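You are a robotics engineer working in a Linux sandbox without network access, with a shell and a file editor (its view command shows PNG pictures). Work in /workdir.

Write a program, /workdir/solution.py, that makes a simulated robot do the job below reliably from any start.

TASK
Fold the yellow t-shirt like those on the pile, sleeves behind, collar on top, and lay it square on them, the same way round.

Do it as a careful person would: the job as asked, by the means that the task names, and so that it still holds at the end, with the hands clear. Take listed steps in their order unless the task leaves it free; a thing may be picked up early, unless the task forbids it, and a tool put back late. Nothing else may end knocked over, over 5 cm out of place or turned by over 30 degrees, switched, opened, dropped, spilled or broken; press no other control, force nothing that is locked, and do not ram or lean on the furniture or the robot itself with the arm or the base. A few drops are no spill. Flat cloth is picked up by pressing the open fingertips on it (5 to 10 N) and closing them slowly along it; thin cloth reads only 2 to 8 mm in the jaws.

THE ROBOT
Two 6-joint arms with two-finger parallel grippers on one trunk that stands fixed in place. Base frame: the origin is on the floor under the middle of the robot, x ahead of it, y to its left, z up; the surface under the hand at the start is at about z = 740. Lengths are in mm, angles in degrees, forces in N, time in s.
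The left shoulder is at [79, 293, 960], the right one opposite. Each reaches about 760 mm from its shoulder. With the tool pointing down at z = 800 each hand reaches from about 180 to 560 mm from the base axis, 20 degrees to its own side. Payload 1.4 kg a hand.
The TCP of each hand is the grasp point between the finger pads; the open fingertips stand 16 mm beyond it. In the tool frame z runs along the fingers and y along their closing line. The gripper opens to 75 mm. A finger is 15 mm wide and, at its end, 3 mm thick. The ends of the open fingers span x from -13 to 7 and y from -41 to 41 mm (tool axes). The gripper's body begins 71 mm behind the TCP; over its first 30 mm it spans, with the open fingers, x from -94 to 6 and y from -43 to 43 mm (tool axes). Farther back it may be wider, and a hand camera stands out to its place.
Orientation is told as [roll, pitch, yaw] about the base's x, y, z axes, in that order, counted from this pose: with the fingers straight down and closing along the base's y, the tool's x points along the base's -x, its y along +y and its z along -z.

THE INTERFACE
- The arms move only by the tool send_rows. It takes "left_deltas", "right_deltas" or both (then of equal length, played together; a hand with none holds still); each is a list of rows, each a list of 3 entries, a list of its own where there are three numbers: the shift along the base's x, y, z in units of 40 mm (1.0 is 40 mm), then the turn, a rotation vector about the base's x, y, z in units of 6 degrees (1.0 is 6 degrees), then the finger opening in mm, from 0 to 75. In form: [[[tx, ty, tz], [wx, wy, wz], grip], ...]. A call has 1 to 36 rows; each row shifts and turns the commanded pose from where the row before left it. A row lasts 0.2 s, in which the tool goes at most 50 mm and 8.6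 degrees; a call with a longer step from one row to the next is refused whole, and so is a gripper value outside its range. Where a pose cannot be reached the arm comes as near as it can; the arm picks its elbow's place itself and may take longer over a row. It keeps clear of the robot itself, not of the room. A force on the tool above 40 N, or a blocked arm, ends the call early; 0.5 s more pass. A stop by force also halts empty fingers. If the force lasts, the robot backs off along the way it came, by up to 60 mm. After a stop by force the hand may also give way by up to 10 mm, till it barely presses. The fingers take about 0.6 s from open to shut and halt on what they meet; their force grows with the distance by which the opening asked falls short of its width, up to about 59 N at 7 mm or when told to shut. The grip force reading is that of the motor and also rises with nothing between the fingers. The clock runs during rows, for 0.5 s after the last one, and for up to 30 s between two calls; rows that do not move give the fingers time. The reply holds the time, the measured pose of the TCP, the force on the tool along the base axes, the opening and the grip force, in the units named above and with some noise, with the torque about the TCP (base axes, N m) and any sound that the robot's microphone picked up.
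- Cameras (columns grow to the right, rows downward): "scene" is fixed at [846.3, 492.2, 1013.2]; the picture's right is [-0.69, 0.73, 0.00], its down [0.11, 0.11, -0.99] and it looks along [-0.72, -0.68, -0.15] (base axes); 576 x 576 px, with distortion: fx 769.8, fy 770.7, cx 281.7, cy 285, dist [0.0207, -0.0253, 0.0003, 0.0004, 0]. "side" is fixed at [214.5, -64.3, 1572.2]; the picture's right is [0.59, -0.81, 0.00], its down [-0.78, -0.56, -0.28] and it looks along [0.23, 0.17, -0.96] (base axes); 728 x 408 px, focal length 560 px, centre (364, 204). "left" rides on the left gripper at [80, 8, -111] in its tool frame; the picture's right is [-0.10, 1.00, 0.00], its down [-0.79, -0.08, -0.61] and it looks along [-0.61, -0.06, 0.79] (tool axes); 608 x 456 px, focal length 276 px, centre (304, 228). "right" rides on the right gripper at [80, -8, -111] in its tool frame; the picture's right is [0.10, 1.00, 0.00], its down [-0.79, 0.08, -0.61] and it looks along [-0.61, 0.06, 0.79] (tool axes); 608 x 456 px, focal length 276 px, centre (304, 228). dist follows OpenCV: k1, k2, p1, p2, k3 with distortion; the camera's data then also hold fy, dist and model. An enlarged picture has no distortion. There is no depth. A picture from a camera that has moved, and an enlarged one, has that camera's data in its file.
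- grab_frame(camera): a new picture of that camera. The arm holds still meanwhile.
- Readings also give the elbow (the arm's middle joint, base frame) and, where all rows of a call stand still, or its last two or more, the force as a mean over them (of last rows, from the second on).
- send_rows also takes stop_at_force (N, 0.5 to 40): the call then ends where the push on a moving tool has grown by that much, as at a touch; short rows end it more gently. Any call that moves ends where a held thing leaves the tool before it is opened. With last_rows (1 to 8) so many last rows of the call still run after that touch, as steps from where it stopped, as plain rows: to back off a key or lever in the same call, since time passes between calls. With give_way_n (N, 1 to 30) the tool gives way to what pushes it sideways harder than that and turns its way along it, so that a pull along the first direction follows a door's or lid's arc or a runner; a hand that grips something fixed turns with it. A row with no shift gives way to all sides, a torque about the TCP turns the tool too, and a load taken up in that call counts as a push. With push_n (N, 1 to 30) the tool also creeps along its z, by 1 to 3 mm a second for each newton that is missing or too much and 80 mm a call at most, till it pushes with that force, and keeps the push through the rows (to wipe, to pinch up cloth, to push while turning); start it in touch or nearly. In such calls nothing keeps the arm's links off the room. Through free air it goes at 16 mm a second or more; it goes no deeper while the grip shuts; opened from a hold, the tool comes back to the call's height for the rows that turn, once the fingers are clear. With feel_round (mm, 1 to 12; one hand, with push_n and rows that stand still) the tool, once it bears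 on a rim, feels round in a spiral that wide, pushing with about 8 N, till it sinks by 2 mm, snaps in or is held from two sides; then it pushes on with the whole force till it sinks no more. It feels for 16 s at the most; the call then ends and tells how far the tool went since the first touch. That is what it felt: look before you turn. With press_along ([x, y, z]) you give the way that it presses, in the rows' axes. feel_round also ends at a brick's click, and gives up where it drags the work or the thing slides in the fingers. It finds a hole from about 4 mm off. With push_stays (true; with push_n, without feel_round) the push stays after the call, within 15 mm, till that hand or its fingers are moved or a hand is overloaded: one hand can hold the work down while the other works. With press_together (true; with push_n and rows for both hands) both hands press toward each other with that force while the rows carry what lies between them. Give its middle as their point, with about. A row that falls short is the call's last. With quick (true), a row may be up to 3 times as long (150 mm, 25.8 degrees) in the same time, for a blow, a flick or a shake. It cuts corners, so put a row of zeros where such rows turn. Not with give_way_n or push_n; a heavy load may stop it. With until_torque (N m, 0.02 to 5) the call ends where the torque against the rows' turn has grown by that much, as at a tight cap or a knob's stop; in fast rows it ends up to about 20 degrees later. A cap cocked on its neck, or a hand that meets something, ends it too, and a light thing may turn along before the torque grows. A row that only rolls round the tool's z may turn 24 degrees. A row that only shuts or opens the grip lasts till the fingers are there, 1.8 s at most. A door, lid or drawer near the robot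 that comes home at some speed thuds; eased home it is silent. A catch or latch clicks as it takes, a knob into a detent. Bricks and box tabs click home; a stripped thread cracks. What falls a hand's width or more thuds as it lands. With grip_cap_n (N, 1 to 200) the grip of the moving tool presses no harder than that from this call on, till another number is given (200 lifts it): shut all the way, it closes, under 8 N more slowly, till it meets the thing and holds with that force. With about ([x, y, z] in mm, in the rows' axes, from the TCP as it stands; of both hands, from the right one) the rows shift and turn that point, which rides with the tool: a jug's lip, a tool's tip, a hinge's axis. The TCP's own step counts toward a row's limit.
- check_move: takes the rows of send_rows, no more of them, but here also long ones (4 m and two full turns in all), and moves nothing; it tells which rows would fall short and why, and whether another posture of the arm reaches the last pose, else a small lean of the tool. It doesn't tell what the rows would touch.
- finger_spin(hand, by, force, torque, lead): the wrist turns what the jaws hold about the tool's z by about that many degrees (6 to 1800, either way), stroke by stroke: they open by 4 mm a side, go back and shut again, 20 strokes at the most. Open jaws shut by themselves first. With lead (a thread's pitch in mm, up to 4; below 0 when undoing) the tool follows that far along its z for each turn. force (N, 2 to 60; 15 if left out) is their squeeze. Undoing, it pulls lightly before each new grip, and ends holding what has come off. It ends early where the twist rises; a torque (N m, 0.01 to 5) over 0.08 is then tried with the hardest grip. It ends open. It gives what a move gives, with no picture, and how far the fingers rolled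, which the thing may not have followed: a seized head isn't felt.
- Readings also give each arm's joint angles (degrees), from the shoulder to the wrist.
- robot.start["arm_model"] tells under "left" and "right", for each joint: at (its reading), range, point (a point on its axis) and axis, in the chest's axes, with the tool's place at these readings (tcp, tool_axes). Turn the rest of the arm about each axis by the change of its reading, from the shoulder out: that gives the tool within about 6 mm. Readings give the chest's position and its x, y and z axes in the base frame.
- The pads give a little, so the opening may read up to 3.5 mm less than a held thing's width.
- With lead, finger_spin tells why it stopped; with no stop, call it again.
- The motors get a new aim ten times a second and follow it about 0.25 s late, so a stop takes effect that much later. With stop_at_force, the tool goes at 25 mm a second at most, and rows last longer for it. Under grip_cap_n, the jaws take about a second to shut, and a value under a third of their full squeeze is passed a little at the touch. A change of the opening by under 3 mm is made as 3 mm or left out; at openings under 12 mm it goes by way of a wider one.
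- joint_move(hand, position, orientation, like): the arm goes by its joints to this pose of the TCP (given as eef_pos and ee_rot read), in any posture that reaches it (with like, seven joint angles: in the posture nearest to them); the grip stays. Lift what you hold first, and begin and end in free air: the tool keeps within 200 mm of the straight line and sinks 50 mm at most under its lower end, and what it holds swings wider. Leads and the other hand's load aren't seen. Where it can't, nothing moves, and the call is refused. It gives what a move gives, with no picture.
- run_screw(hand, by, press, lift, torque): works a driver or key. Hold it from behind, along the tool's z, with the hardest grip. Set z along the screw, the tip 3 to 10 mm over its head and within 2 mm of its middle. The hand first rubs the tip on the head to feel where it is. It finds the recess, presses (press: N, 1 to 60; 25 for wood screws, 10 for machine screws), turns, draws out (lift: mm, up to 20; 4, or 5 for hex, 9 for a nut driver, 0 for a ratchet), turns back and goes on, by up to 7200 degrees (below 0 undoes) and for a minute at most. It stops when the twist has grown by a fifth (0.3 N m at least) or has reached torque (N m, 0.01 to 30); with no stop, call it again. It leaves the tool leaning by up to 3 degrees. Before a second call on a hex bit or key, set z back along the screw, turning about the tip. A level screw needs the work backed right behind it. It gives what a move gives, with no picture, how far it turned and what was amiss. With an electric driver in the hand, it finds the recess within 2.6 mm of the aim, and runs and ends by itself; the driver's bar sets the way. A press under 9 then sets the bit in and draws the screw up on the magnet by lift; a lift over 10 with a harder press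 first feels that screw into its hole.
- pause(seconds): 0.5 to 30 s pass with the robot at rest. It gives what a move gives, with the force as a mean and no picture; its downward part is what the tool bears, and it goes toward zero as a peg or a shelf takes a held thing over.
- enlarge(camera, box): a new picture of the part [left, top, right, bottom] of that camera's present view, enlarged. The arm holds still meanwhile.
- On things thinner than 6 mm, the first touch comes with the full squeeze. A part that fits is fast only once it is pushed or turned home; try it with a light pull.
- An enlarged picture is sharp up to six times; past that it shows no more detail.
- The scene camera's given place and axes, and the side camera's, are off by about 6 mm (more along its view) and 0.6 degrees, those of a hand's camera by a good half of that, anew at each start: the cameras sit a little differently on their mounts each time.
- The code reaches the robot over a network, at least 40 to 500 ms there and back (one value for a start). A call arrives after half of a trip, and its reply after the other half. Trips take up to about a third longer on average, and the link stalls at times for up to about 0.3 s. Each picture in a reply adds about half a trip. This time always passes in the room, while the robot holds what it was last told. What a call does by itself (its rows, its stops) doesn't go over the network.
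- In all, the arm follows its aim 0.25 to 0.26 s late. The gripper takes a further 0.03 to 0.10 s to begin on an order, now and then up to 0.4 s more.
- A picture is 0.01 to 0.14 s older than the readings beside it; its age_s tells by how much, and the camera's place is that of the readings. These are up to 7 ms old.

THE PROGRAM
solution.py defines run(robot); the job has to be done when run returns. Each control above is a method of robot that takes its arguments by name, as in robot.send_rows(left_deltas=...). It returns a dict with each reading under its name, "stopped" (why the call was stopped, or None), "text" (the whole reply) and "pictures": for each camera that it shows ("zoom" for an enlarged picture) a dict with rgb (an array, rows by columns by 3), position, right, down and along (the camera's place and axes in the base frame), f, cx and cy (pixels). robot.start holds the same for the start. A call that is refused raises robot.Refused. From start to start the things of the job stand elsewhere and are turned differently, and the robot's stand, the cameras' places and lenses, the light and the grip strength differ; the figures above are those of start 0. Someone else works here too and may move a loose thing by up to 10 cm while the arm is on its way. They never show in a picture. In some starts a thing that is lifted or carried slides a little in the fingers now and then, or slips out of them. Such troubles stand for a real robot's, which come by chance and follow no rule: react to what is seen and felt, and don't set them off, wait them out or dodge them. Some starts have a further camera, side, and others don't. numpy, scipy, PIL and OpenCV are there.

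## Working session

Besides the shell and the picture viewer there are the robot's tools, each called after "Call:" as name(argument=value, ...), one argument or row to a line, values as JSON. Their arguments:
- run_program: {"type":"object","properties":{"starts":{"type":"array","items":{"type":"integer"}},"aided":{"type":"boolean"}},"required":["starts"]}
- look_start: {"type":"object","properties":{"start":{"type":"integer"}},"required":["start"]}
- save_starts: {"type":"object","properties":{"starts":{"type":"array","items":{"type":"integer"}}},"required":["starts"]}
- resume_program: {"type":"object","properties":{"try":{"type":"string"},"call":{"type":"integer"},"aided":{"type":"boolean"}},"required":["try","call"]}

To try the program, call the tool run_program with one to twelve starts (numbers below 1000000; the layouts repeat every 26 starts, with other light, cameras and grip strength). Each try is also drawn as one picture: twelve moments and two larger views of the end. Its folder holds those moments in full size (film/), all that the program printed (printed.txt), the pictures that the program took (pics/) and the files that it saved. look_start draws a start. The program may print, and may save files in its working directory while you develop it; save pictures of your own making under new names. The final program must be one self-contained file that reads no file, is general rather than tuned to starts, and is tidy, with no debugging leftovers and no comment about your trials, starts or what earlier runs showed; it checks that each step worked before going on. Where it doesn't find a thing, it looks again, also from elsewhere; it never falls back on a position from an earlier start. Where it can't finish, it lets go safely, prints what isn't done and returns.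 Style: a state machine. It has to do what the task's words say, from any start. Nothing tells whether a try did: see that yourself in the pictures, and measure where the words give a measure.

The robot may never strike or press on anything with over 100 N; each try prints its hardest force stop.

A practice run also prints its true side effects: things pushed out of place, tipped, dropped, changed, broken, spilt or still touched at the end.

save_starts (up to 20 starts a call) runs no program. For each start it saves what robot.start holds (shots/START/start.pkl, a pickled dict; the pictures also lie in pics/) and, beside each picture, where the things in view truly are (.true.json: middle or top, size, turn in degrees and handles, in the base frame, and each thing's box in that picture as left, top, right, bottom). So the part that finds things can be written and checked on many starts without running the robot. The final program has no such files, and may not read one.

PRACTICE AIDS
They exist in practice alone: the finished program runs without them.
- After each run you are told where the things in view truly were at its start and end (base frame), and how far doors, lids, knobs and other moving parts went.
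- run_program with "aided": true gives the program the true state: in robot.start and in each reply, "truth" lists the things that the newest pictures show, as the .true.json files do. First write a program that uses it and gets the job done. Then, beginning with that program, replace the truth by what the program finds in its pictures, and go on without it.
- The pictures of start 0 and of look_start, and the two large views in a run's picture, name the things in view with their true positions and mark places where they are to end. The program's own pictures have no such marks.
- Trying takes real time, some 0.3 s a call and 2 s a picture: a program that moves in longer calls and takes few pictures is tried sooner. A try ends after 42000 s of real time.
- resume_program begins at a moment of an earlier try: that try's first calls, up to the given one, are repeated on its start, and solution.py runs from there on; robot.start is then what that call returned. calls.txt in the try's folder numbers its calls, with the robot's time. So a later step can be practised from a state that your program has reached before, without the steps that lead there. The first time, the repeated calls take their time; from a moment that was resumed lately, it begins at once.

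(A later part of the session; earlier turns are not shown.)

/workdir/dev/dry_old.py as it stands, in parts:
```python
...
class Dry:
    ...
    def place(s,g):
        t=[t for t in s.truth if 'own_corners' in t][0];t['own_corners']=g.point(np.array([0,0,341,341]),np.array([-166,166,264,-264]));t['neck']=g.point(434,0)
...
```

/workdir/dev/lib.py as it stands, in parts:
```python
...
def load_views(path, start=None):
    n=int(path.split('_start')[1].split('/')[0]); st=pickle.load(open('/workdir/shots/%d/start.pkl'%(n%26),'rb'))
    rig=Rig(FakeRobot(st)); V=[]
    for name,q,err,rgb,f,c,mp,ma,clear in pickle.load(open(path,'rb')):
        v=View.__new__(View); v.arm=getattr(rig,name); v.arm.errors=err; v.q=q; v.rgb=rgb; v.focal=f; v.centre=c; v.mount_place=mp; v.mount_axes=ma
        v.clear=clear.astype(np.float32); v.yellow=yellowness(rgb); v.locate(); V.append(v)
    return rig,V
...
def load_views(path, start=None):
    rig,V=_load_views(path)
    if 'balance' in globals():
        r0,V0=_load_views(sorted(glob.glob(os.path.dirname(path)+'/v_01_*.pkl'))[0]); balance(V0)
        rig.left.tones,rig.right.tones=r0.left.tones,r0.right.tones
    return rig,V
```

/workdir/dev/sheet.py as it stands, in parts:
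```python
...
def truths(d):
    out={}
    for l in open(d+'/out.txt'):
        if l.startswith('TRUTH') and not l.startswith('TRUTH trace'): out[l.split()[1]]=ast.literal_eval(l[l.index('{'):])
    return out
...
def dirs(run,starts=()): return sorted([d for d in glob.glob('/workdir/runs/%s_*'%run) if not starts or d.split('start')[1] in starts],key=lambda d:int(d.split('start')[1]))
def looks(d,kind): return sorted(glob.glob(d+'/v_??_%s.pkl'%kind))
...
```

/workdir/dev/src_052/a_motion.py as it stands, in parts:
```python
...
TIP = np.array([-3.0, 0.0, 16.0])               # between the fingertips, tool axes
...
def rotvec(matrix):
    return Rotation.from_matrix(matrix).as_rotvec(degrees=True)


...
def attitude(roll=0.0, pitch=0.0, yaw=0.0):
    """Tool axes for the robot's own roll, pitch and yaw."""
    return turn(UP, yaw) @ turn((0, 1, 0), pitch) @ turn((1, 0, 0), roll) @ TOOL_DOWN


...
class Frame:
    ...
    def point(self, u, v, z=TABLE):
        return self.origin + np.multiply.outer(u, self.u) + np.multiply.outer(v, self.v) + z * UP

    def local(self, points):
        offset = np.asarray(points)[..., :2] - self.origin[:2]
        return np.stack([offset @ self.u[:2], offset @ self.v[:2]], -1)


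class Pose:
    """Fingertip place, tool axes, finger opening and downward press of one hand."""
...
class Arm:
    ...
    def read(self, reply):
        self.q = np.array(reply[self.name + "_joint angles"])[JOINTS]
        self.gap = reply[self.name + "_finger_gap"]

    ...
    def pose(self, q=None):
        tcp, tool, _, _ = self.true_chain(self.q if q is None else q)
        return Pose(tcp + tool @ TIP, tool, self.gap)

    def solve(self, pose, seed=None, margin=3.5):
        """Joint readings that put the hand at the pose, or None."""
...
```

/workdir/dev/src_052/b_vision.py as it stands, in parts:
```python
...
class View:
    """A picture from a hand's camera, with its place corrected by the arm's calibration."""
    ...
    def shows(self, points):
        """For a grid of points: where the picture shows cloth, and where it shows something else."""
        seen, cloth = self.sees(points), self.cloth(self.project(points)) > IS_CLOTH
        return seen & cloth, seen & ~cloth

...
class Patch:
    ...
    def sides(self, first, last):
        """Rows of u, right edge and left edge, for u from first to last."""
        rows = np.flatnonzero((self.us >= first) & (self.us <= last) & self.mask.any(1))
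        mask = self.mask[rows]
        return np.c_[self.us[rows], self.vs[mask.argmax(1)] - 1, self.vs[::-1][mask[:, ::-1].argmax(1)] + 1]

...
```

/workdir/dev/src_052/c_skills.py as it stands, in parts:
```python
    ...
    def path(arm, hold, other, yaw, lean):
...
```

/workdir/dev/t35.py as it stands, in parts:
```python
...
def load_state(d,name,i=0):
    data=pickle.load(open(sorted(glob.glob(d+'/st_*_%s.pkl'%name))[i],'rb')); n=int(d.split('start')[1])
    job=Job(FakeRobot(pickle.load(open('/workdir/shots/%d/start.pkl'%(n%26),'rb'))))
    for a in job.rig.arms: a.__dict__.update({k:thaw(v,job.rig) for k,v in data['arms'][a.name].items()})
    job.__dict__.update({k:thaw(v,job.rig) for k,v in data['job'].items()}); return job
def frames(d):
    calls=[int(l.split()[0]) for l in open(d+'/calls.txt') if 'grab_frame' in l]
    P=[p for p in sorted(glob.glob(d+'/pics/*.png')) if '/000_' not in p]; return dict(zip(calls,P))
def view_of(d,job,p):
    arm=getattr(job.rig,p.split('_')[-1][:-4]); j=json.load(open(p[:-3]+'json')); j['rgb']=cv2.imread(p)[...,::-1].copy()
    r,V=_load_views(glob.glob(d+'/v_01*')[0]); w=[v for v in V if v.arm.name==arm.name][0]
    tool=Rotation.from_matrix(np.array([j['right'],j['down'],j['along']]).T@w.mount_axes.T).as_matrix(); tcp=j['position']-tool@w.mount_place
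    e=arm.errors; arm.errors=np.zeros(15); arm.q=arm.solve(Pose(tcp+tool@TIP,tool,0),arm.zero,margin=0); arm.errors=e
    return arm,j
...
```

View /workdir/dev/v.jpg

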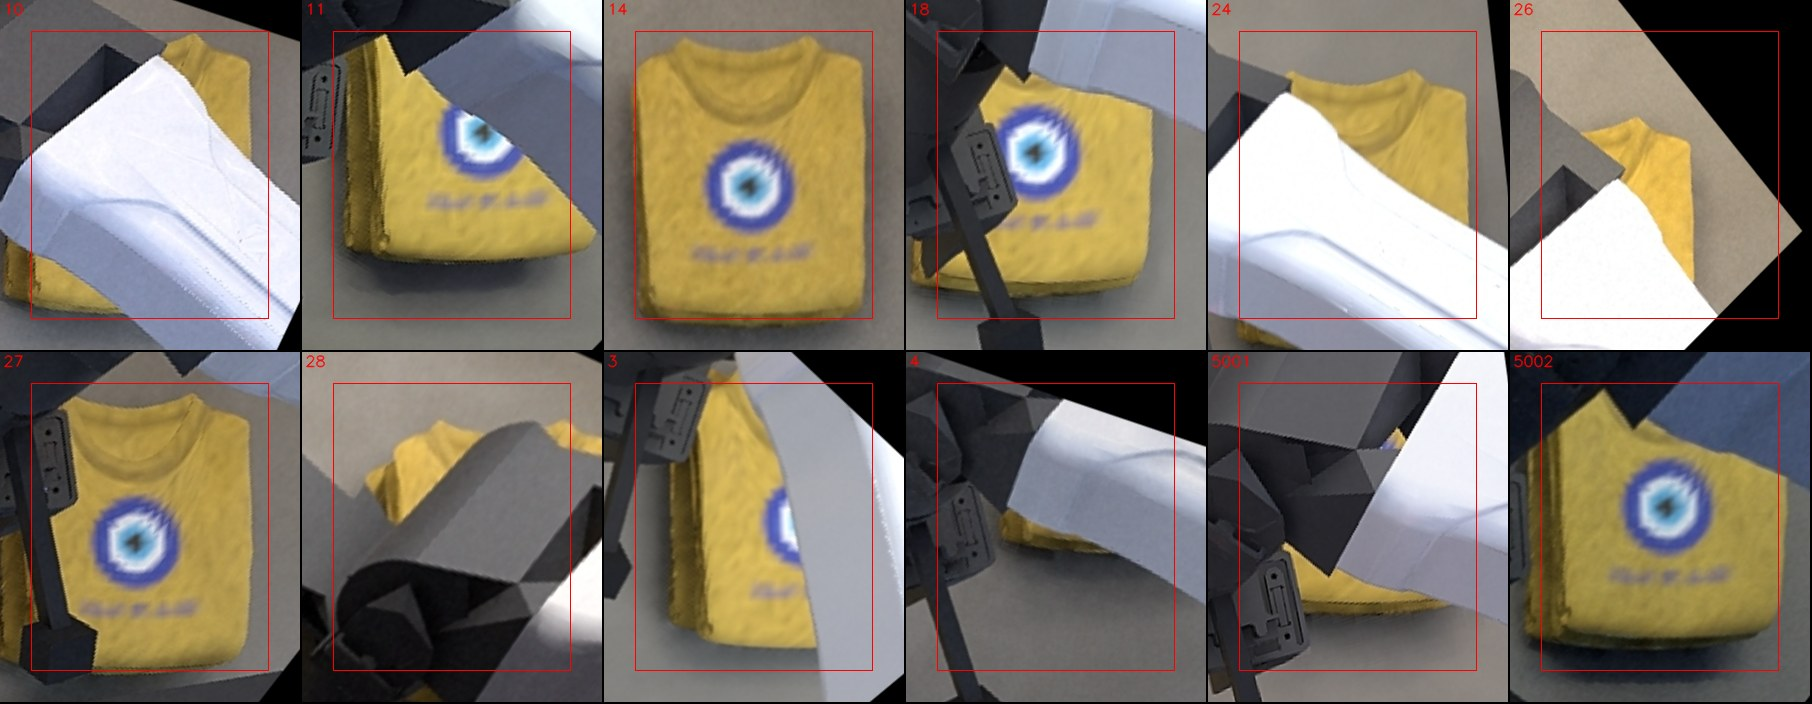

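```bash
cd /workdir && cat > dev/t37.py <<'E'
import sys,json; sys.path.insert(0,'/workdir/dev')
from t35 import *
def side_edge(V,f,u0,u1,z):
    vs=np.arange(30.,140); us=np.arange(u0,u1,3.); s=V.arm.side
    c,b=V.shows(f.point(*np.meshgrid(us,s*vs,indexing='ij'),z)); ok=c.any(1)&b.any(1)
    return s*np.median(vs[::-1][c[:,::-1].argmax(1)][ok])
for run in sys.argv[1:]:
  for d in dirs(run):
    job=load_state(d,'fold_collar'); c0=int(sorted(glob.glob(d+'/st_*_fold_collar.pkl'))[0].split('st_')[-1][:3]); P=[p for c,p in frames(d).items() if c>c0][:2]
    J=[view_of(d,job,p) for p in P]; strip=job.strip; f=strip.frame; L=strip.length
    V=[View(job.rig,*j) for j in J]
    _, r, l = np.median(strip.patch.sides(L - 65, L - 35), 0); _, rh, lh = np.median(strip.patch.sides(15, 90), 0); _, rm, lm = np.median(strip.patch.sides(130, 200), 0)
    sh=np.array([side_edge(v,f,L-65,L-35,747) for v in V]); cam=[np.r_[f.local(v.place)-(L-15,e),v.place[2]-740] for v,e in zip(V,sh)]
    rig,W=load_views(sorted(glob.glob(d+'/v_lower*'))[-1]); hem=np.array([side_edge(v,f,15,90,747) for v in W]); mid=np.array([side_edge(v,f,130,200,747) for v in W]); tip=np.array([f.local(v.arm.pose(v.q).tip)[1] for v in W])
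    T=truths(d); a=[t for k,t in T.items() if 'check_strip' in k][-1]; b=[t for k,t in T.items() if 'check_package' in k][0]
    print(d[-4:],'patch sh %3.0f %3.0f hem %3.0f %3.0f | own-patch sh %3.0f %3.0f mid %3.0f %3.0f hem %3.0f %3.0f | tip %3.0f %3.0f | pred %3.0f | dneck %3.0f dhem %3.0f'%(l,r,lh,rh,*(sh-(l,r)),*(mid-(lm,rm)),*(hem-(lh,rh)),*tip,(sh-(l,r)).mean()-(hem-(lh,rh)).mean()-8-(lh+rh)/2,
       (f.local(np.array(b['neck']))-f.local(np.array(a['neck'])))[1]+(l+r)/2,(f.local(np.array(b['c'][:2]))-f.local(np.array(a['c'][:2])))[:,1].mean()),cam[0].round(),np.r_[f.local(W[0].place),W[0].place[2]-740].round())
E
python3 dev/t37.py 053 051
```

```text
2950 patch sh  85 -89 hem  83 -85 | own-patch sh   8 -12 mid   6   2 hem   1  -2 | tip  48 -63 | pred  -8 | dneck -19 dhem  -1 [-102.0   87.0   77.0] [ 100.0  180.0  149.0]
2951 patch sh  89 -91 hem  94 -91 | own-patch sh   1  -4 mid   1   2 hem   6   2 | tip  52 -67 | pred -15 | dneck   3 dhem   6 [-107.0   96.0   92.0] [  69.0  189.0  151.0]
2952 patch sh  85 -89 hem  93 -93 | own-patch sh   4   1 mid   2   7 hem nan   7 | tip  48 -61 | pred nan | dneck  -6 dhem  -3 [-102.0   88.0   74.0] [  58.0  183.0  156.0]
2953 patch sh  89 -87 hem  97 -95 | own-patch sh   6 -12 mid   2   2 hem   4   2 | tip  52 -66 | pred -15 | dneck -12 dhem  -6 [-103.0   87.0   94.0] [  49.0  182.0  151.0]
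2954 patch sh  87 -89 hem  85 -87 | own-patch sh   2  -6 mid   3  -2 hem   2  -2 | tip  50 -63 | pred  -9 | dneck  -8 dhem   4 [-102.0   92.0   86.0] [  71.0  181.0  153.0]
2955 patch sh  85 -87 hem  93 -93 | own-patch sh   6  -6 mid  -3  -4 hem   3   3 | tip  48 -62 | pred -10 | dneck   8 dhem  12 [ -96.0   91.0   85.0] [  74.0  183.0  147.0]
2956 patch sh  85 -89 hem  87 -89 | own-patch sh   8  -5 mid   2  -1 hem   3  -1 | tip  50 -65 | pred  -6 | dneck  -9 dhem  -6 [-105.0   86.0   86.0] [  62.0  183.0  149.0]
2958 patch sh  89 -93 hem  91 -91 | own-patch sh   8  -7 mid   0   0 hem   2  -2 | tip  54 -66 | pred  -8 | dneck   8 dhem  -0 [ -98.0   83.0   86.0] [  70.0  182.0  149.0]
2959 patch sh  91 -93 hem  90 -89 | own-patch sh   4  -6 mid  -4  -6 hem  -2  -2 | tip  55 -67 | pred  -8 | dneck  -6 dhem   8 [-103.0   93.0   76.0] [  83.0  188.0  152.0]
2960 patch sh  83 -85 hem  91 -95 | own-patch sh   1  -7 mid  -1   0 hem nan   4 | tip  44 -59 | pred nan | dneck -28 dhem   3 [-102.0   91.0   77.0] [  46.0  176.0  165.0]
2961 patch sh  87 -85 hem  95 -95 | own-patch sh  11 -21 mid   1   0 hem   2  -5 | tip  53 -66 | pred -12 | dneck  29 dhem  -7 [-104.0   84.0   82.0] [  44.0  185.0  146.0]
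2962 patch sh  87 -91 hem  91 -93 | own-patch sh   4  -4 mid  -2  -1 hem   1  -2 | tip  51 -64 | pred  -6 | dneck   6 dhem   3 [-104.0   90.0   89.0] [  70.0  184.0  148.0]
2888 patch sh  87 -89 hem  97 -97 | own-patch sh  12  -2 mid   1   5 hem   1   6 | tip  54 -66 | pred  -7 | dneck  10 dhem  -5 [-100.0   84.0   92.0] [  64.0  190.0  147.0]
2928 patch sh  83 -85 hem  89 -91 | own-patch sh   3  -9 mid  -4  -8 hem   2  -1 | tip  45 -58 | pred -10 | dneck  -6 dhem   7 [-102.0   93.0   85.0] [  98.0  181.0  147.0]
2931 patch sh  83 -85 hem  89 -89 | own-patch sh   8 -10 mid  -1  -4 hem   0  -3 | tip  49 -61 | pred  -7 | dneck   4 dhem   2 [ -96.0   87.0   83.0] [  85.0  179.0  145.0]
6010 patch sh  85 -89 hem  83 -87 | own-patch sh  10 -11 mid  -3  -2 hem   2   0 | tip  50 -65 | pred  -8 | dneck   5 dhem  14 [-102.0   89.0   88.0] [  74.0  187.0  152.0]
6014 patch sh  83 -83 hem  95 -99 | own-patch sh  13  -2 mid   0   0 hem   1   2 | tip  46 -61 | pred  -2 | dneck  -8 dhem  -2 [-106.0   85.0   80.0] [  51.0  183.0  148.0]
6022 patch sh  87 -87 hem  87 -87 | own-patch sh   5  -4 mid   4   0 hem   6   3 | tip  46 -61 | pred -12 | dneck  -5 dhem   6 [-109.0   87.0   83.0] [  66.0  178.0  151.0]
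6034 patch sh  85 -89 hem  95 -97 | own-patch sh   9  -6 mid  -1  -1 hem   1   0 | tip  48 -64 | pred  -6 | dneck   1 dhem   0 [-103.0   81.0   84.0] [  92.0  181.0  145.0]
6038 patch sh  85 -89 hem  93 -93 | own-patch sh  10  -4 mid   5   0 hem   3   0 | tip  47 -62 | pred  -6 | dneck -13 dhem   6 [-111.0   88.0   77.0] [  69.0  186.0  148.0]
6055 patch sh  85 -87 hem  91 -93 | own-patch sh   6  -7 mid  -3  -2 hem  -2  -2 | tip  50 -63 | pred  -6 | dneck -14 dhem  -1 [-104.0   90.0   71.0] [  68.0  183.0  148.0]
6061 patch sh  87 -87 hem  91 -89 | own-patch sh   6 -12 mid  -2  -4 hem  -1  -5 | tip  50 -63 | pred  -9 | dneck  -4 dhem   7 [-106.0   93.0   82.0] [  81.0  189.0  142.0]
6067 patch sh  79 -83 hem  89 -87 | own-patch sh   9  -7 mid   0   1 hem   2   1 | tip  43 -57 | pred -10 | dneck   6 dhem  -5 [ -98.0   82.0   81.0] [  71.0  174.0  148.0]
6077 patch sh  81 -81 hem  87 -89 | own-patch sh  10  -9 mid   0  -2 hem   3  -2 | tip  45 -57 | pred  -7 | dneck   6 dhem   3 [ -99.0   86.0   75.0] [  70.0  181.0  150.0]
numpy/_core/fromnumeric.py:3860: RuntimeWarning: Mean of empty slice.
  return _methods._mean(a, axis=axis, dtype=dtype,
numpy/_core/_methods.py:144: RuntimeWarning: invalid value encountered in scalar divide
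  ret = ret.dtype.type(ret / rcount)
```

```bash
cd /workdir && grep -n "return half\|^FLAT_HEM\|length = np.clip\|fold_collar(self.rig" dev/src_*/d_job.py | cut -c1-190; for d in runs/053_* runs/051_*; do echo ${d#*start} $(grep FIT $d/out.txt | sed 's/.*share//' | tr -d '\n') $(grep STRIP $d/out.txt | grep -o 'L [0-9]*') $(grep PILE $d/out.txt | grep -o 'L [0-9]* W [0-9]*') $(grep PINCH $d/out.txt | grep -o '[0-9]\.[0-9]'); done
```

```text
dev/src_043/d_job.py:7:FLAT_HEM, STRIP_HEM = 287.0, 242.0              # how far ahead the hem lies for folding the sides and the collar
dev/src_043/d_job.py:128:        return half + (-1, 12 if side == self.arm.side else 14)
dev/src_043/d_job.py:185:        fold_collar(self.rig, self.strip, self.pile.length, 6 * self.arm.side)
dev/src_045/d_job.py:7:FLAT_HEM, STRIP_HEM = 287.0, 242.0              # how far ahead the hem lies for folding the sides and the collar
dev/src_045/d_job.py:129:        return half + (-1, 12 if side == self.arm.side else 14)
dev/src_045/d_job.py:189:        length = np.clip((self.strip.length - BEND) / 2, self.pile.length - 8, self.pile.length + 8)
dev/src_045/d_job.py:190:        fold_collar(self.rig, self.strip, length, 8 * self.arm.side)
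dev/src_051/d_job.py:7:FLAT_HEM, STRIP_HEM = 287.0, 242.0              # how far ahead the hem lies for folding the sides and the collar
dev/src_051/d_job.py:129:        return half + (-1, 12 if side == self.arm.side else 14)
dev/src_051/d_job.py:189:        length = np.clip((self.strip.length - BEND) / 2, self.pile.length - 8, self.pile.length + 8)
dev/src_051/d_job.py:190:        fold_collar(self.rig, self.strip, length, 8 * self.arm.side)
dev/src_052/d_job.py:7:FLAT_HEM, STRIP_HEM = 287.0, 242.0              # how far ahead the hem lies for folding the sides and the collar
dev/src_052/d_job.py:129:        return half + (-1, 12 if side == self.arm.side else 14)
dev/src_052/d_job.py:189:        length = np.clip((self.strip.length - BEND) / 2, self.pile.length - 8, self.pile.length + 8)
dev/src_052/d_job.py:190:        fold_collar(self.rig, self.strip, length, 8 * self.arm.side)
dev/src_old3/d_job.py:113:        return half + (SIDES["hem"], SIDES["sleeve"])
dev/src_old3/d_job.py:166:        fold_collar(self.rig, self.strip, self.pile.length + 3)
dev/src_old4/d_job.py:114:        return half + (SIDES["hem"], SIDES["sleeve"])
dev/src_old4/d_job.py:167:        fold_collar(self.rig, self.strip, self.pile.length + 3)
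dev/src_old5/d_job.py:124:        return half + (SIDES["hem"], SIDES["sleeve"])
dev/src_old5/d_job.py:181:        fold_collar(self.rig, self.strip, self.pile.length + 3)
dev/src_old6/d_job.py:124:        return half + (SIDES["hem"], SIDES["sleeve"])
dev/src_old6/d_job.py:181:        fold_collar(self.rig, self.strip, self.pile.length + 3)
dev/src_old7/d_job.py:7:FLAT_HEM, STRIP_HEM = 287.0, 242.0              # how far ahead the hem lies for folding the sides and the collar
dev/src_old7/d_job.py:125:        return half + (0, 15 if side == self.arm.side else 17)
dev/src_old7/d_job.py:182:        fold_collar(self.rig, self.strip, self.pile.length + 3, 4 * self.arm.side)
dev/src_old8/d_job.py:7:FLAT_HEM, STRIP_HEM = 287.0, 242.0              # how far ahead the hem lies for folding the sides and the collar
dev/src_old8/d_job.py:126:        return half + (-1, 12 if side == self.arm.side else 14)
dev/src_old8/d_job.py:183:        fold_collar(self.rig, self.strip, self.pile.length, 6 * self.arm.side)
2950 1.00 0.93 0.32 0.19 0.56 0.29 0.21 0.19 L 445 L 445 L 215 W 180 L 215 W 182 2.3 4.3 2.6 3.3 2.6 2.0
2951 1.00 0.90 0.37 0.20 0.58 0.31 0.20 0.21 L 442 L 444 L 216 W 182 L 216 W 180 2.4 3.0 2.2 3.6 3.1 3.1
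2952 1.00 0.93 0.21 0.20 0.56 0.45 0.20 0.20 L 447 L 446 L 215 W 182 L 214 W 182 2.4 3.2 2.4 3.2 2.9 2.4
2953 1.00 0.93 0.26 0.21 0.55 0.24 0.20 0.19 L 439 L 438 L 216 W 182 L 215 W 180 2.1 2.9 2.7 2.9 3.1 2.0
2954 1.00 0.94 0.30 0.21 0.57 0.39 0.20 0.20 L 444 L 445 L 218 W 182 L 216 W 180 2.3 3.6 2.8 3.2 2.8 2.9
2955 1.00 0.91 0.29 0.21 0.60 0.44 0.20 0.20 L 441 L 443 L 216 W 180 L 216 W 178 L 214 W 178 2.5 4.3 3.0 3.0 3.1 3.1
2956 1.00 0.95 0.32 0.20 0.59 0.44 0.20 0.20 L 442 L 441 L 214 W 178 L 216 W 178 2.4 4.0 3.0 2.8 3.6 2.8
2958 1.00 0.92 0.23 0.20 0.57 0.36 0.21 0.20 L 440 L 440 L 219 W 186 L 217 W 182 2.2 4.9 2.5 3.2 2.7 2.3
2959 1.00 0.91 0.29 0.20 0.57 0.40 0.20 0.21 L 444 L 440 L 219 W 185 L 221 W 186 2.3 2.7 2.3 3.5 4.3 3.1
2960 1.00 0.92 0.28 0.19 0.58 0.39 0.20 0.18 L 440 L 439 L 214 W 182 L 214 W 180 2.1 2.1 2.1 3.8 2.1 3.4
2961 1.00 0.93 0.35 0.20 0.55 0.26 0.18 0.19 L 434 L 429 L 208 W 182 L 212 W 182 L 210 W 176 2.0 4.1 2.4 3.7 3.1 1.7
2962 1.00 0.92 0.30 0.21 0.59 0.33 0.20 0.21 L 443 L 443 L 214 W 182 L 214 W 180 2.4 3.7 2.4 3.7 2.9 3.1
2888 1.00 0.90 0.25 0.21 0.61 0.45 0.20 0.21 L 436 L 435 L 214 W 182 L 211 W 182 2.3 2.9 2.1 3.6 2.7 2.3
2928 1.00 0.94 0.27 0.21 0.61 0.26 0.20 0.19 L 441 L 444 L 215 W 180 L 215 W 180 2.2 3.2 2.4 3.0 2.4 3.2
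2931 1.00 0.92 0.31 0.20 0.55 0.36 0.20 0.19 L 441 L 443 L 218 W 178 L 218 W 179 2.2 2.7 2.4 4.2 2.2 2.2
6010 1.00 0.93 0.28 0.21 0.60 0.39 0.19 0.19 L 439 L 442 L 217 W 183 L 217 W 182 2.0 3.4 2.7 3.1 2.0 3.4
6014 1.00 0.95 0.21 0.20 0.58 0.45 0.19 0.20 L 436 L 437 L 215 W 182 L 214 W 180 2.0 2.4 2.2 3.5 2.9 2.9
6022 1.00 0.95 0.30 0.20 0.61 0.45 0.20 0.20 L 442 L 442 L 218 W 180 L 214 W 178 1.9 2.6 2.2 3.0 3.3 3.0
6034 1.00 0.92 0.30 0.17 0.60 0.43 0.20 0.21 L 445 L 444 L 215 W 182 L 214 W 180 2.3 3.4 2.9 4.2 2.7 3.1
6038 1.00 0.93 0.18 0.22 0.58 0.44 0.20 0.21 L 441 L 444 L 216 W 182 L 215 W 180 2.1 4.2 2.7 2.7 2.7 2.9
6055 1.00 0.94 0.36 0.20 0.60 0.28 0.20 0.20 L 444 L 444 L 216 W 182 L 216 W 182 2.2 3.5 3.0 3.0 2.7 3.0
6061 1.00 0.96 0.35 0.15 0.57 0.25 0.20 0.18 L 440 L 440 L 215 W 174 L 213 W 172 L 214 W 174 2.3 3.6 2.3 3.4 2.9 2.9
6067 1.00 0.93 0.30 0.21 0.59 0.45 0.20 0.20 L 443 L 443 L 214 W 178 L 214 W 178 2.7 3.4 2.3 3.4 2.7 2.3
6077 1.00 0.94 0.38 0.21 0.59 0.39 0.20 0.19 L 443 L 437 L 216 W 178 L 219 W 180 2.2 3.2 3.0 3.5 3.2 3.5
```

```bash
cd /workdir && cat > dev/t38.py <<'E'
import sys,json; sys.path.insert(0,'/workdir/dev')
from t35 import *
def end_edge(V,f,u0,u1,v0,v1,z):
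    us=np.arange(u0,u1,np.sign(u1-u0)*.5); vs=np.arange(v0,v1,2.)
    c,b=V.shows(f.point(*np.meshgrid(us,vs),z)); k=len(us)-1-c[:,::-1].argmax(1); ok=c.any(1)&(k<len(us)-4)&b[np.arange(len(vs)),np.minimum(k+3,len(us)-1)]
    return np.median(us[k][ok]) if ok.sum()>3 else np.nan
if __name__=='__main__':
 for run in sys.argv[1:]:
  for d in dirs(run):
    job=load_state(d,'fold_collar'); c0=int(sorted(glob.glob(d+'/st_*_fold_collar.pkl'))[0].split('st_')[-1][:3]); P=[p for c,p in frames(d).items() if c>c0][:2]
    J=[view_of(d,job,p) for p in P]; strip=job.strip; f=strip.frame; L=strip.length
    V=[View(job.rig,*j) for j in J]
    rig,W=load_views(looks(d,'check_strip')[-1])
    T=open(d+'/out.txt').read().split('STATE fold_collar')[1].split('PINCH')[0].strip().split('\n')[-1]; x=[float(w) for w in re.findall(r'-?\d+\.?\d*',T)][2:]; tips=[]
    for arm,y in zip(job.rig.arms,(x[:6],x[10:16])):
        tool=attitude(*y[3:]); e=arm.errors; arm.errors=np.zeros(15); q=arm.solve(Pose(y[:3]+tool@TIP,tool,0),arm.zero,margin=0); arm.errors=e; p=arm.pose(q); tips.append(np.r_[f.local(p.tip),p.tip[2]])
    a=[t for k,t in truths(d).items() if 'check_strip' in k][-1]; b=[t for k,t in truths(d).items() if 'check_package' in k][0]
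    print(d[-4:],'%.0f'%L,'hem',np.array([end_edge(v,f,40,-30,-15,15,743) for v in W]),'neck',np.array([end_edge(v,f,390,470,-15,15,743) for v in W])-L,'close',np.array([end_edge(v,f,390,470,-15,15,743) for v in V])-L,'corr',np.array([end_edge(v,f,390,470,-15,15,t[2]-2) for v,t in zip(V,tips)])-L,'z',np.array(tips)[:,2]-740,'true %.0f'%(f.local(np.array(a['neck']))[0]-L),b['neck'][2])
E
python3 dev/t38.py 053 051 | sed 's/\.[05]//g' | tr -s ' '
```

```text
2950 445 hem [ -0 -0 -2 -0] neck [ -12.9 -12.4 -10.4 -11.9] close [ -7.4 -11.4] corr [ -3.4 -11.4] z [ 2.4 4.7] true -16 742
2951 444 hem [ 0 0 -1 -0] neck [ -11 -12 -10 -13] close [ -3 -6] corr [ 3 -5] z [ 0.4 4.1] true -0 746
2952 446 hem [ -0 -3 -1 -4] neck [ -12.1 -10.1 -10.6 -11.1] close [ -9.6 6.9] corr [ -9.6 -3.1] z [ 5 9.9] true 1 744
2953 438 hem [ -1 -0 -3 -1] neck [ -11.7 -8.7 -9.2 -8.2] close [ -10.7 -5.7] corr [ 2.3 0.8] z [ -6.3 0.1] true 5 744
2954 445 hem [ -0 -1 -2 -2] neck [ -10 -13 -11 -11] close [ -10 -11] corr [ -5 -6] z [ 1 1] true -24 744
2955 443 hem [ 0 -0 -0 -2] neck [ -11.6 -9.1 -7.6 -8.1] close [ -8.1 -6.6] corr [ -3.1 -5.1] z [ -0 4.1] true -9 742
2956 441 hem [ 0 -2 -4 -5] neck [ -8.4 -9.9 -11.4 -11.4] close [ -11.4 -12.4] corr [ -7.9 -8.4] z [ 1.9 2.2] true -3 749
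2958 440 hem [ -0 0 -3 -1] neck [ -12 -8 -10 -8] close [ -10 -10] corr [ -3 -2] z [ -1.2 -1.6] true -8 744
2959 440 hem [ -4 0 0 -1] neck [ -12.6 -5.1 -2.1 -2.6] close [ 4.4 4.4] corr [ -1.6 0.4] z [ 8.7 8.4] true -15 741
2960 439 hem [ -0 -5 -7 -5] neck [ -9.9 -11.4 -7.9 -10.9] close [ -5.4 -10.9] corr [ -10.9 -3.4] z [ 8 -0.9] true -18 742
2961 429 hem [ -6 -0 -6 -8] neck [ -11.7 -0.2 -6.7 -2.2] close [ -4.2 2.3] corr [ 12.3 12.8] z [ -6.9 -5.2] true 1 779
2962 443 hem [ 1 1 -0 -0] neck [ -11.9 -9.9 -10.4 -9.9] close [ -7.4 -6.9] corr [ -4.4 -6.4] z [ 2.6 4] true -16 746
2888 435 hem [ -3 -1 -0 -3] neck [ -11.9 -1.4 -2.4 -1.4] close [ 13.1 0.1] corr [ 16.1 2.1] z [ 2.2 3.7] true 6 770
2928 444 hem [ -0 -1 -2 -2] neck [ -10.8 -12.3 -8.3 -10.8] close [ -4.8 -10.3] corr [ -4.3 -3.8] z [ 4.6 1.4] true -20 729
2931 443 hem [ -3 0 -2 -0] neck [ -12.6 -10.6 -9.6 -8.1] close [ -0.6 -7.1] corr [ 7.4 -4.1] z [ -0.9 2.9] true -6 752
6010 442 hem [ -0 0 -1 -1] neck [ -11.9 -11.4 -10.9 -9.9] close [ -1.4 -15.4] corr [ 3.6 -7.9] z [ 1.1 -0.6] true -4 747
6014 437 hem [ 0 -1 -4 -3] neck [ -6.9 -5.4 -12.4 -5.4] close [ -9.4 -0.9] corr [ 1.6 -0.9] z [ -3 5] true -2 745
6022 442 hem [ 0 -1 -1 -3] neck [ -9 -12 -7 -13] close [ -10 -6] corr [ -2 -9] z [ -0.8 6.8] true -22 745
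6034 444 hem [ -1 0 -1 -2] neck [ -12.8 -8.3 -9.3 -9.8] close [ -1.8 -13.3] corr [ -0.8 -8.8] z [ 4.2 1] true -4 748
6038 444 hem [ 0 -0 -2 -0] neck [ -12 -10 -12 -10] close [ -11 -13] corr [ -8 -9] z [ 2.8 2] true -13 749
6055 444 hem [ -1 0 -2 -1] neck [ -12 -11 -10 -9] close [ -12 -11] corr [ -8 -11] z [ 2 4.7] true -15 748
6061 440 hem [ 1 1 -1 1] neck [ -10.1 -10.6 -10.1 -8.1] close [ -11.1 -13.6] corr [ -4.6 -2.6] z [ 0.2 -4.6] true -4 750
6067 443 hem [ -0 -4 -1 -3] neck [ -12.2 -11.2 -10.7 -12.2] close [ -10.2 -10.7] corr [ -6.2 -12.2] z [ 1.3 5.9] true -15 747
6077 437 hem [ -4 1 -2 -0] neck [ -12 -5 -4 -3] close [ 6 -3] corr [ 11 -0] z [ 1.9 2.8] true -1 750
```

```bash
cd /workdir && cat > dev/t39.py <<'E'
import sys,json; sys.path.insert(0,'/workdir/dev')
from t38 import *
for run in sys.argv[1:]:
  for d in dirs(run):
    job=load_state(d,'fold_collar'); c0=int(sorted(glob.glob(d+'/st_*_fold_collar.pkl'))[0].split('st_')[-1][:3]); P=[p for c,p in frames(d).items() if c<=c0][-4:]
    rig,W=load_views(looks(d,'check_strip')[-1]); f=job.strip.frame
    n=np.array([end_edge(v,f,390,470,-15,15,743) for v in W]); C={int(l.split()[0]):float(l.split()[1]) for l in open(d+'/calls.txt')}
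    K=[c for c in frames(d) if c<=c0][-4:]
    print(d[-4:],n-np.median(n),'age',[json.load(open(p[:-3]+'json'))['age_s'] for p in P],'moved',np.linalg.norm(W[0].mount_place-W[2].mount_place).round(1),rotvec(W[0].mount_axes@W[2].mount_axes.T).round(2),'dt %.1f'%(C[K[1]]-C[K[0]]))
E
python3 dev/t39.py 053 051 | tr -s ' '
```

```text
2950 [ -0.8 -0.2 1.8 0.2] age [0.04, 0.035, 0.033, 0.051] moved 1.2 [ 0.4 0.3 0.2] dt 0.4
2951 [ 0.5 -0.5 2.0 -1.0] age [0.034, 0.032, 0.017, 0.025] moved 2.4 [ -0.7 -0.0 0.2] dt 0.2
2952 [ -1.2 0.8 0.2 -0.2] age [0.027, 0.024, 0.039, 0.046] moved 3.2 [ 1.1 0.8 -0.1] dt 0.6
2953 [ -2.8 0.2 -0.2 0.8] age [0.029, 0.041, 0.045, 0.037] moved 1.4 [ 0.2 0.3 0.1] dt 0.1
2954 [ 0.8 -1.8 0.2 -0.2] age [0.033, 0.04, 0.031, 0.025] moved 4.2 [ -1.2 -0.5 0.6] dt 0.5
2955 [ -3.0 -0.5 1.0 0.5] age [0.04, 0.032, 0.044, 0.046] moved 2.0 [ 0.1 0.2 0.2] dt 0.2
2956 [ 2.2 0.8 -0.8 -0.8] age [0.032, 0.024, 0.05, 0.032] moved 1.3 [ -0.3 -0.2 0.3] dt 0.1
2958 [ -2.8 0.8 -0.8 1.2] age [0.039, 0.022, 0.048, 0.031] moved 1.9 [ 0.5 0.5 0.0] dt 0.4
2959 [ -8.8 -1.2 1.8 1.2] age [0.053, 0.029, 0.034, 0.043] moved 2.7 [ 1.2 0.8 0.1] dt 0.1
2960 [ 0.5 -1.0 2.5 -0.5] age [0.049, 0.026, 0.046, 0.033] moved 1.3 [ 0.5 0.4 0.1] dt 0.1
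2961 [ -7.2 4.2 -2.2 2.2] age [0.125, 0.117, 0.111, 0.136] moved 0.5 [ -0.2 -0.1 0.0] dt 0.1
2962 [ -1.8 0.2 -0.2 0.2] age [0.029, 0.035, 0.041, 0.047] moved 1.7 [ 0.3 0.3 0.1] dt 0.1
2888 [ -10.0 0.5 -0.5 0.5] age [0.107, 0.078, 0.09, 0.095] moved 2.2 [ 0.4 0.3 0.1] dt 0.2
2928 [ 0.0 -1.5 2.5 0.0] age [0.032, 0.045, 0.026, 0.028] moved 0.9 [ 0.1 0.1 0.1] dt 0.1
2931 [ -2.5 -0.5 0.5 2.0] age [0.019, 0.018, 0.026, 0.034] moved 1.2 [ 0.4 0.3 0.1] dt 0.1
6010 [ -0.8 -0.2 0.2 1.2] age [0.025, 0.044, 0.025, 0.048] moved 1.9 [ 0.4 0.4 0.1] dt 0.5
6014 [ -0.8 0.8 -6.2 0.8] age [0.138, 0.142, 0.112, 0.129] moved 2.0 [ -0.6 -0.5 0.7] dt 0.2
6022 [ 1.8 -1.8 3.2 -2.2] age [0.021, 0.041, 0.018, 0.048] moved 2.8 [ -0.6 -0.4 0.4] dt 0.1
6034 [ -3.2 1.2 0.2 -0.2] age [0.044, 0.047, 0.03, 0.022] moved 1.5 [ 0.7 0.4 0.4] dt 0.4
6038 [ -1.5 1.0 -1.0 1.0] age [0.078, 0.077, 0.088, 0.084] moved 2.9 [ -0.6 -0.3 0.5] dt 0.3
6055 [ -1.5 -0.5 0.5 1.0] age [0.027, 0.046, 0.018, 0.046] moved 2.1 [ 0.9 0.7 0.1] dt 0.2
6061 [ 0.0 -0.5 0.0 2.0] age [0.026, 0.022, 0.042, 0.046] moved 1.6 [ 0.8 0.7 0.2] dt 0.3
6067 [ -0.5 0.5 1.0 -0.5] age [0.045, 0.044, 0.046, 0.052] moved 2.3 [ 1.4 0.9 0.2] dt 0.5
6077 [ -7.5 -0.5 0.5 1.5] age [0.048, 0.029, 0.025, 0.029] moved 1.8 [ 0.4 0.3 0.1] dt 0.1
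```

```bash
cd /workdir && grep -o "TRUTH [0-9a-z_]*\|'pile'.*" runs/053_start2952/out.txt | paste - - | tail -4; sed -n '/STATE check_pile/,/STATE inspect/p' runs/053_start2952/out.txt | tail -22 | cut -c1-150; for d in runs/053_* runs/051_*; do echo ${d#*start} $(grep PILE $d/out.txt | tail -1 | awk '{printf "%.0f", $NF}') $(grep -B1 -A1 'NOTE lag' $d/out.txt | tail -3 | sed 's/.* r \[[-0-9.]* [-0-9.]* /z/; s/\] \[[^]]*\]//'); done
```

```text
TRUTH 08_check_package	'pile': [[519.0, -360.0, 792.0], -97.0]}
TRUTH 09_check_package	'pile': [[519.0, -360.0, 792.0], -97.0]}
TRUTH 10_check_pile	'pile': [[519.0, -360.0, 792.0], -97.0]}
TRUTH 11_inspect	'pile': [[518.0, -378.0, 792.0], -90.0]}
  #229 send_ t=338.3 r [518.9 -336.7 997.6] [14.4 -1.7 -88.4] g0.0 F[4.1 -1.0 1.8]  
  #232 send_ t=340.5 r [464.7 -327.2 1001.0] [9.2 -0.5 -89.2] g0.0 F[2.6 0.0 1.9]  
TRUTH 10_check_pile {'c': [[587, 4, 749], [575, -69, 753], [477, 26, 750], [483, -29, 749]], 'neck': [601.0, -44.0, 744.0], 'top': 777.0, 'centre': [4
PILE [506.6 -367.8] -6.7 L 214 W 182 neck 0 like 2.1 801.3408191905115
STATE lay_on call 233 t 340
  #235 send_ t=345.7 r [464.1 -136.3 844.1] [59.2 -6.2 -16.2] g0.0 F[1.0 -0.7 0.8]  
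MISSING 0.00
  #237 send_ t=347.7 r [462.1 -135.4 797.9] [59.6 -6.0 -15.5] g50.5 F[0.2 -0.1 -0.2]  
  #238 send_ t=349.0 r [468.7 -134.9 802.2] [60.2 -7.5 -15.7] g50.5 F[-2.3 -0.4 -0.2]  
  #239 send_ t=350.3 r [467.6 -134.3 802.7] [60.2 -7.2 -15.6] g50.5 F[0.5 0.4 -0.8]  
  #240 send_ t=353.0 r [466.0 -133.5 781.1] [60.4 -6.1 -15.5] g50.3 F[-3.5 -2.5 6.0]  
  #241 send_ t=354.2 r [466.4 -133.4 782.4] [60.6 -6.3 -15.5] g50.3 F[1.5 -3.5 2.8]  
  #242 send_ t=355.7 r [465.5 -121.1 783.7] [60.8 -6.6 -14.9] g50.5 F[-1.7 -1.2 1.1]  
  #243 send_ t=357.0 r [470.5 -112.3 784.4] [60.9 -7.1 -15.1] g50.5 F[-2.6 0.2 1.7]  
  #244 send_ t=358.7 r [474.3 -96.6 783.8] [61.0 -7.0 -15.2] g50.5 F[-2.8 -0.3 2.5]  
  #245 send_ t=361.2 r [479.1 -84.2 774.7] [61.4 -7.1 -15.0] g6.8 F[-3.6 -1.5 3.3]  
SCOOP 6.8 [471.8 -70.5 749.1]
  #246 send_ t=363.3 r [478.1 -91.2 814.2] [51.7 -7.1 -14.6] g6.6 F[-0.4 -0.2 -2.1]  
  #247 send_ t=370.7 r [503.9 -442.3 842.9] [18.7 -9.5 -9.1] g4.4 F[-5.9 3.1 0.5]  
NOTE lag [-1.0 4.6] 1.8
  #248 send_ t=374.3 r [492.1 -532.2 891.9] [15.4 -15.2 -8.5] g30.4 F[0.7 -0.2 -0.2]  
STATE inspect call 248 t 374
2950 801 z839.3 g7.3 F[-3.6 4.2 -0.8] NOTE lag [-1.4 2.1] -1.3 z891.9 g30.0 F[-0.5 -0.3 -1.4]
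2951 801 z839.3 g6.0 F[-2.6 3.2 0.1] NOTE lag [0.1 0.1] -2.1 z898.0 g30.2 F[-3.4 3.8 -0.1]
2952 801 z842.9 g4.4 F[-5.9 3.1 0.5] NOTE lag [-1.0 4.6] 1.8 z891.9 g30.4 F[0.7 -0.2 -0.2]
2953 800 z843.6 g6.7 F[-4.1 4.2 -1.3] NOTE lag [-2.5 4.1] -0.5 z899.3 g29.5 F[-0.3 1.0 -1.0]
2954 798 z843.7 g7.2 F[0.2 0.0 1.1] NOTE lag [-0.7 1.3] 1.4 z894.6 g29.7 F[0.7 -0.4 -0.6]
2955 802 z841.5 g7.6 F[-0.8 0.6 1.5] NOTE lag [-1.1 1.7] -1.3 z896.0 g29.7 F[-1.4 0.1 -1.5]
2956 801 z837.0 g6.8 F[0.6 1.3 1.6] NOTE lag [-3.9 2.7] -2.7 z893.4 g29.8 F[0.3 0.0 -1.8]
2958 797 z846.9 g6.8 F[-4.5 4.5 -0.3] NOTE lag [-4.9 5.2] -0.0 z897.5 g29.9 F[-0.4 -0.1 -1.2]
2959 793 z834.8 g6.6 F[-4.6 6.4 0.1] NOTE lag [-5.3 7.8] 3.1 z878.7 g30.0 F[3.1 -4.0 -0.5]
2960 801 z844.3 g5.1 F[-5.1 5.7 0.0] NOTE lag [0.4 1.5] -1.5 z899.0 g30.4 F[1.2 0.5 -1.6]
2961 797 z846.4 g6.5 F[1.3 0.3 1.6] NOTE lag [-2.6 0.1] -0.5 z906.6 g30.3 F[-4.0 3.3 0.0]
2962 799 z840.0 g6.6 F[1.1 0.3 2.0] NOTE lag [-2.4 2.2] -1.9 z892.1 g29.9 F[-1.1 0.2 -2.1]
2888 800 z848.4 g7.2 F[-5.4 3.0 -0.3] NOTE lag [-0.7 0.3] 5.8 z898.8 g30.2 F[4.1 -1.8 1.9]
2928 797 z838.4 g6.8 F[0.2 1.6 1.0] NOTE lag [-2.8 1.6] -1.6 z891.5 g30.4 F[-0.3 0.1 -2.4]
2931 800 z839.3 g4.9 F[-4.9 7.2 -0.2] NOTE lag [0.9 8.2] 1.8 z881.9 g30.1 F[-0.5 1.0 -0.9]
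6010 799 z845.7 g6.5 F[-2.2 2.7 0.3] NOTE lag [0.4 1.9] -0.0 z899.5 g30.3 F[-0.8 0.6 -1.7]
6014 804 z840.1 g4.0 F[-2.1 3.3 -0.3] NOTE lag [-1.6 2.2] -1.7 z893.4 g29.9 F[0.1 -0.7 -0.6]
6022 799 z837.5 g6.7 F[0.3 0.6 1.9] NOTE lag [-3.4 0.5] 0.6 z890.1 g29.6 F[0.1 0.5 -1.1]
6034 804 z849.8 g4.2 F[-7.2 2.6 -0.8] NOTE lag [-2.3 0.1] 0.8 z897.9 g30.2 F[0.6 0.4 -0.7]
6038 804 z842.1 g6.1 F[-3.3 2.4 0.0] NOTE lag [-1.8 -0.1] -1.7 z896.0 g30.0 F[0.8 0.6 -0.8]
6055 799 z841.2 g7.6 F[0.1 0.9 1.1] NOTE lag [-1.1 1.3] 0.6 z888.2 g30.0 F[0.0 0.6 -1.5]
6061 799 z848.4 g6.8 F[-4.0 4.4 -0.2] NOTE lag [-0.6 1.5] -1.1 z905.4 g30.2 F[-0.2 0.3 -1.2]
6067 803 z840.0 g7.2 F[0.4 -0.4 1.9] NOTE lag [-2.1 2.2] -2.6 z895.0 g30.0 F[0.4 0.2 -1.3]
6077 799 z840.3 g7.8 F[3.1 -3.0 1.4] NOTE lag [0.0 8.1] 4.5 z864.6 g29.4 F[0.0 0.8 -0.6]
```

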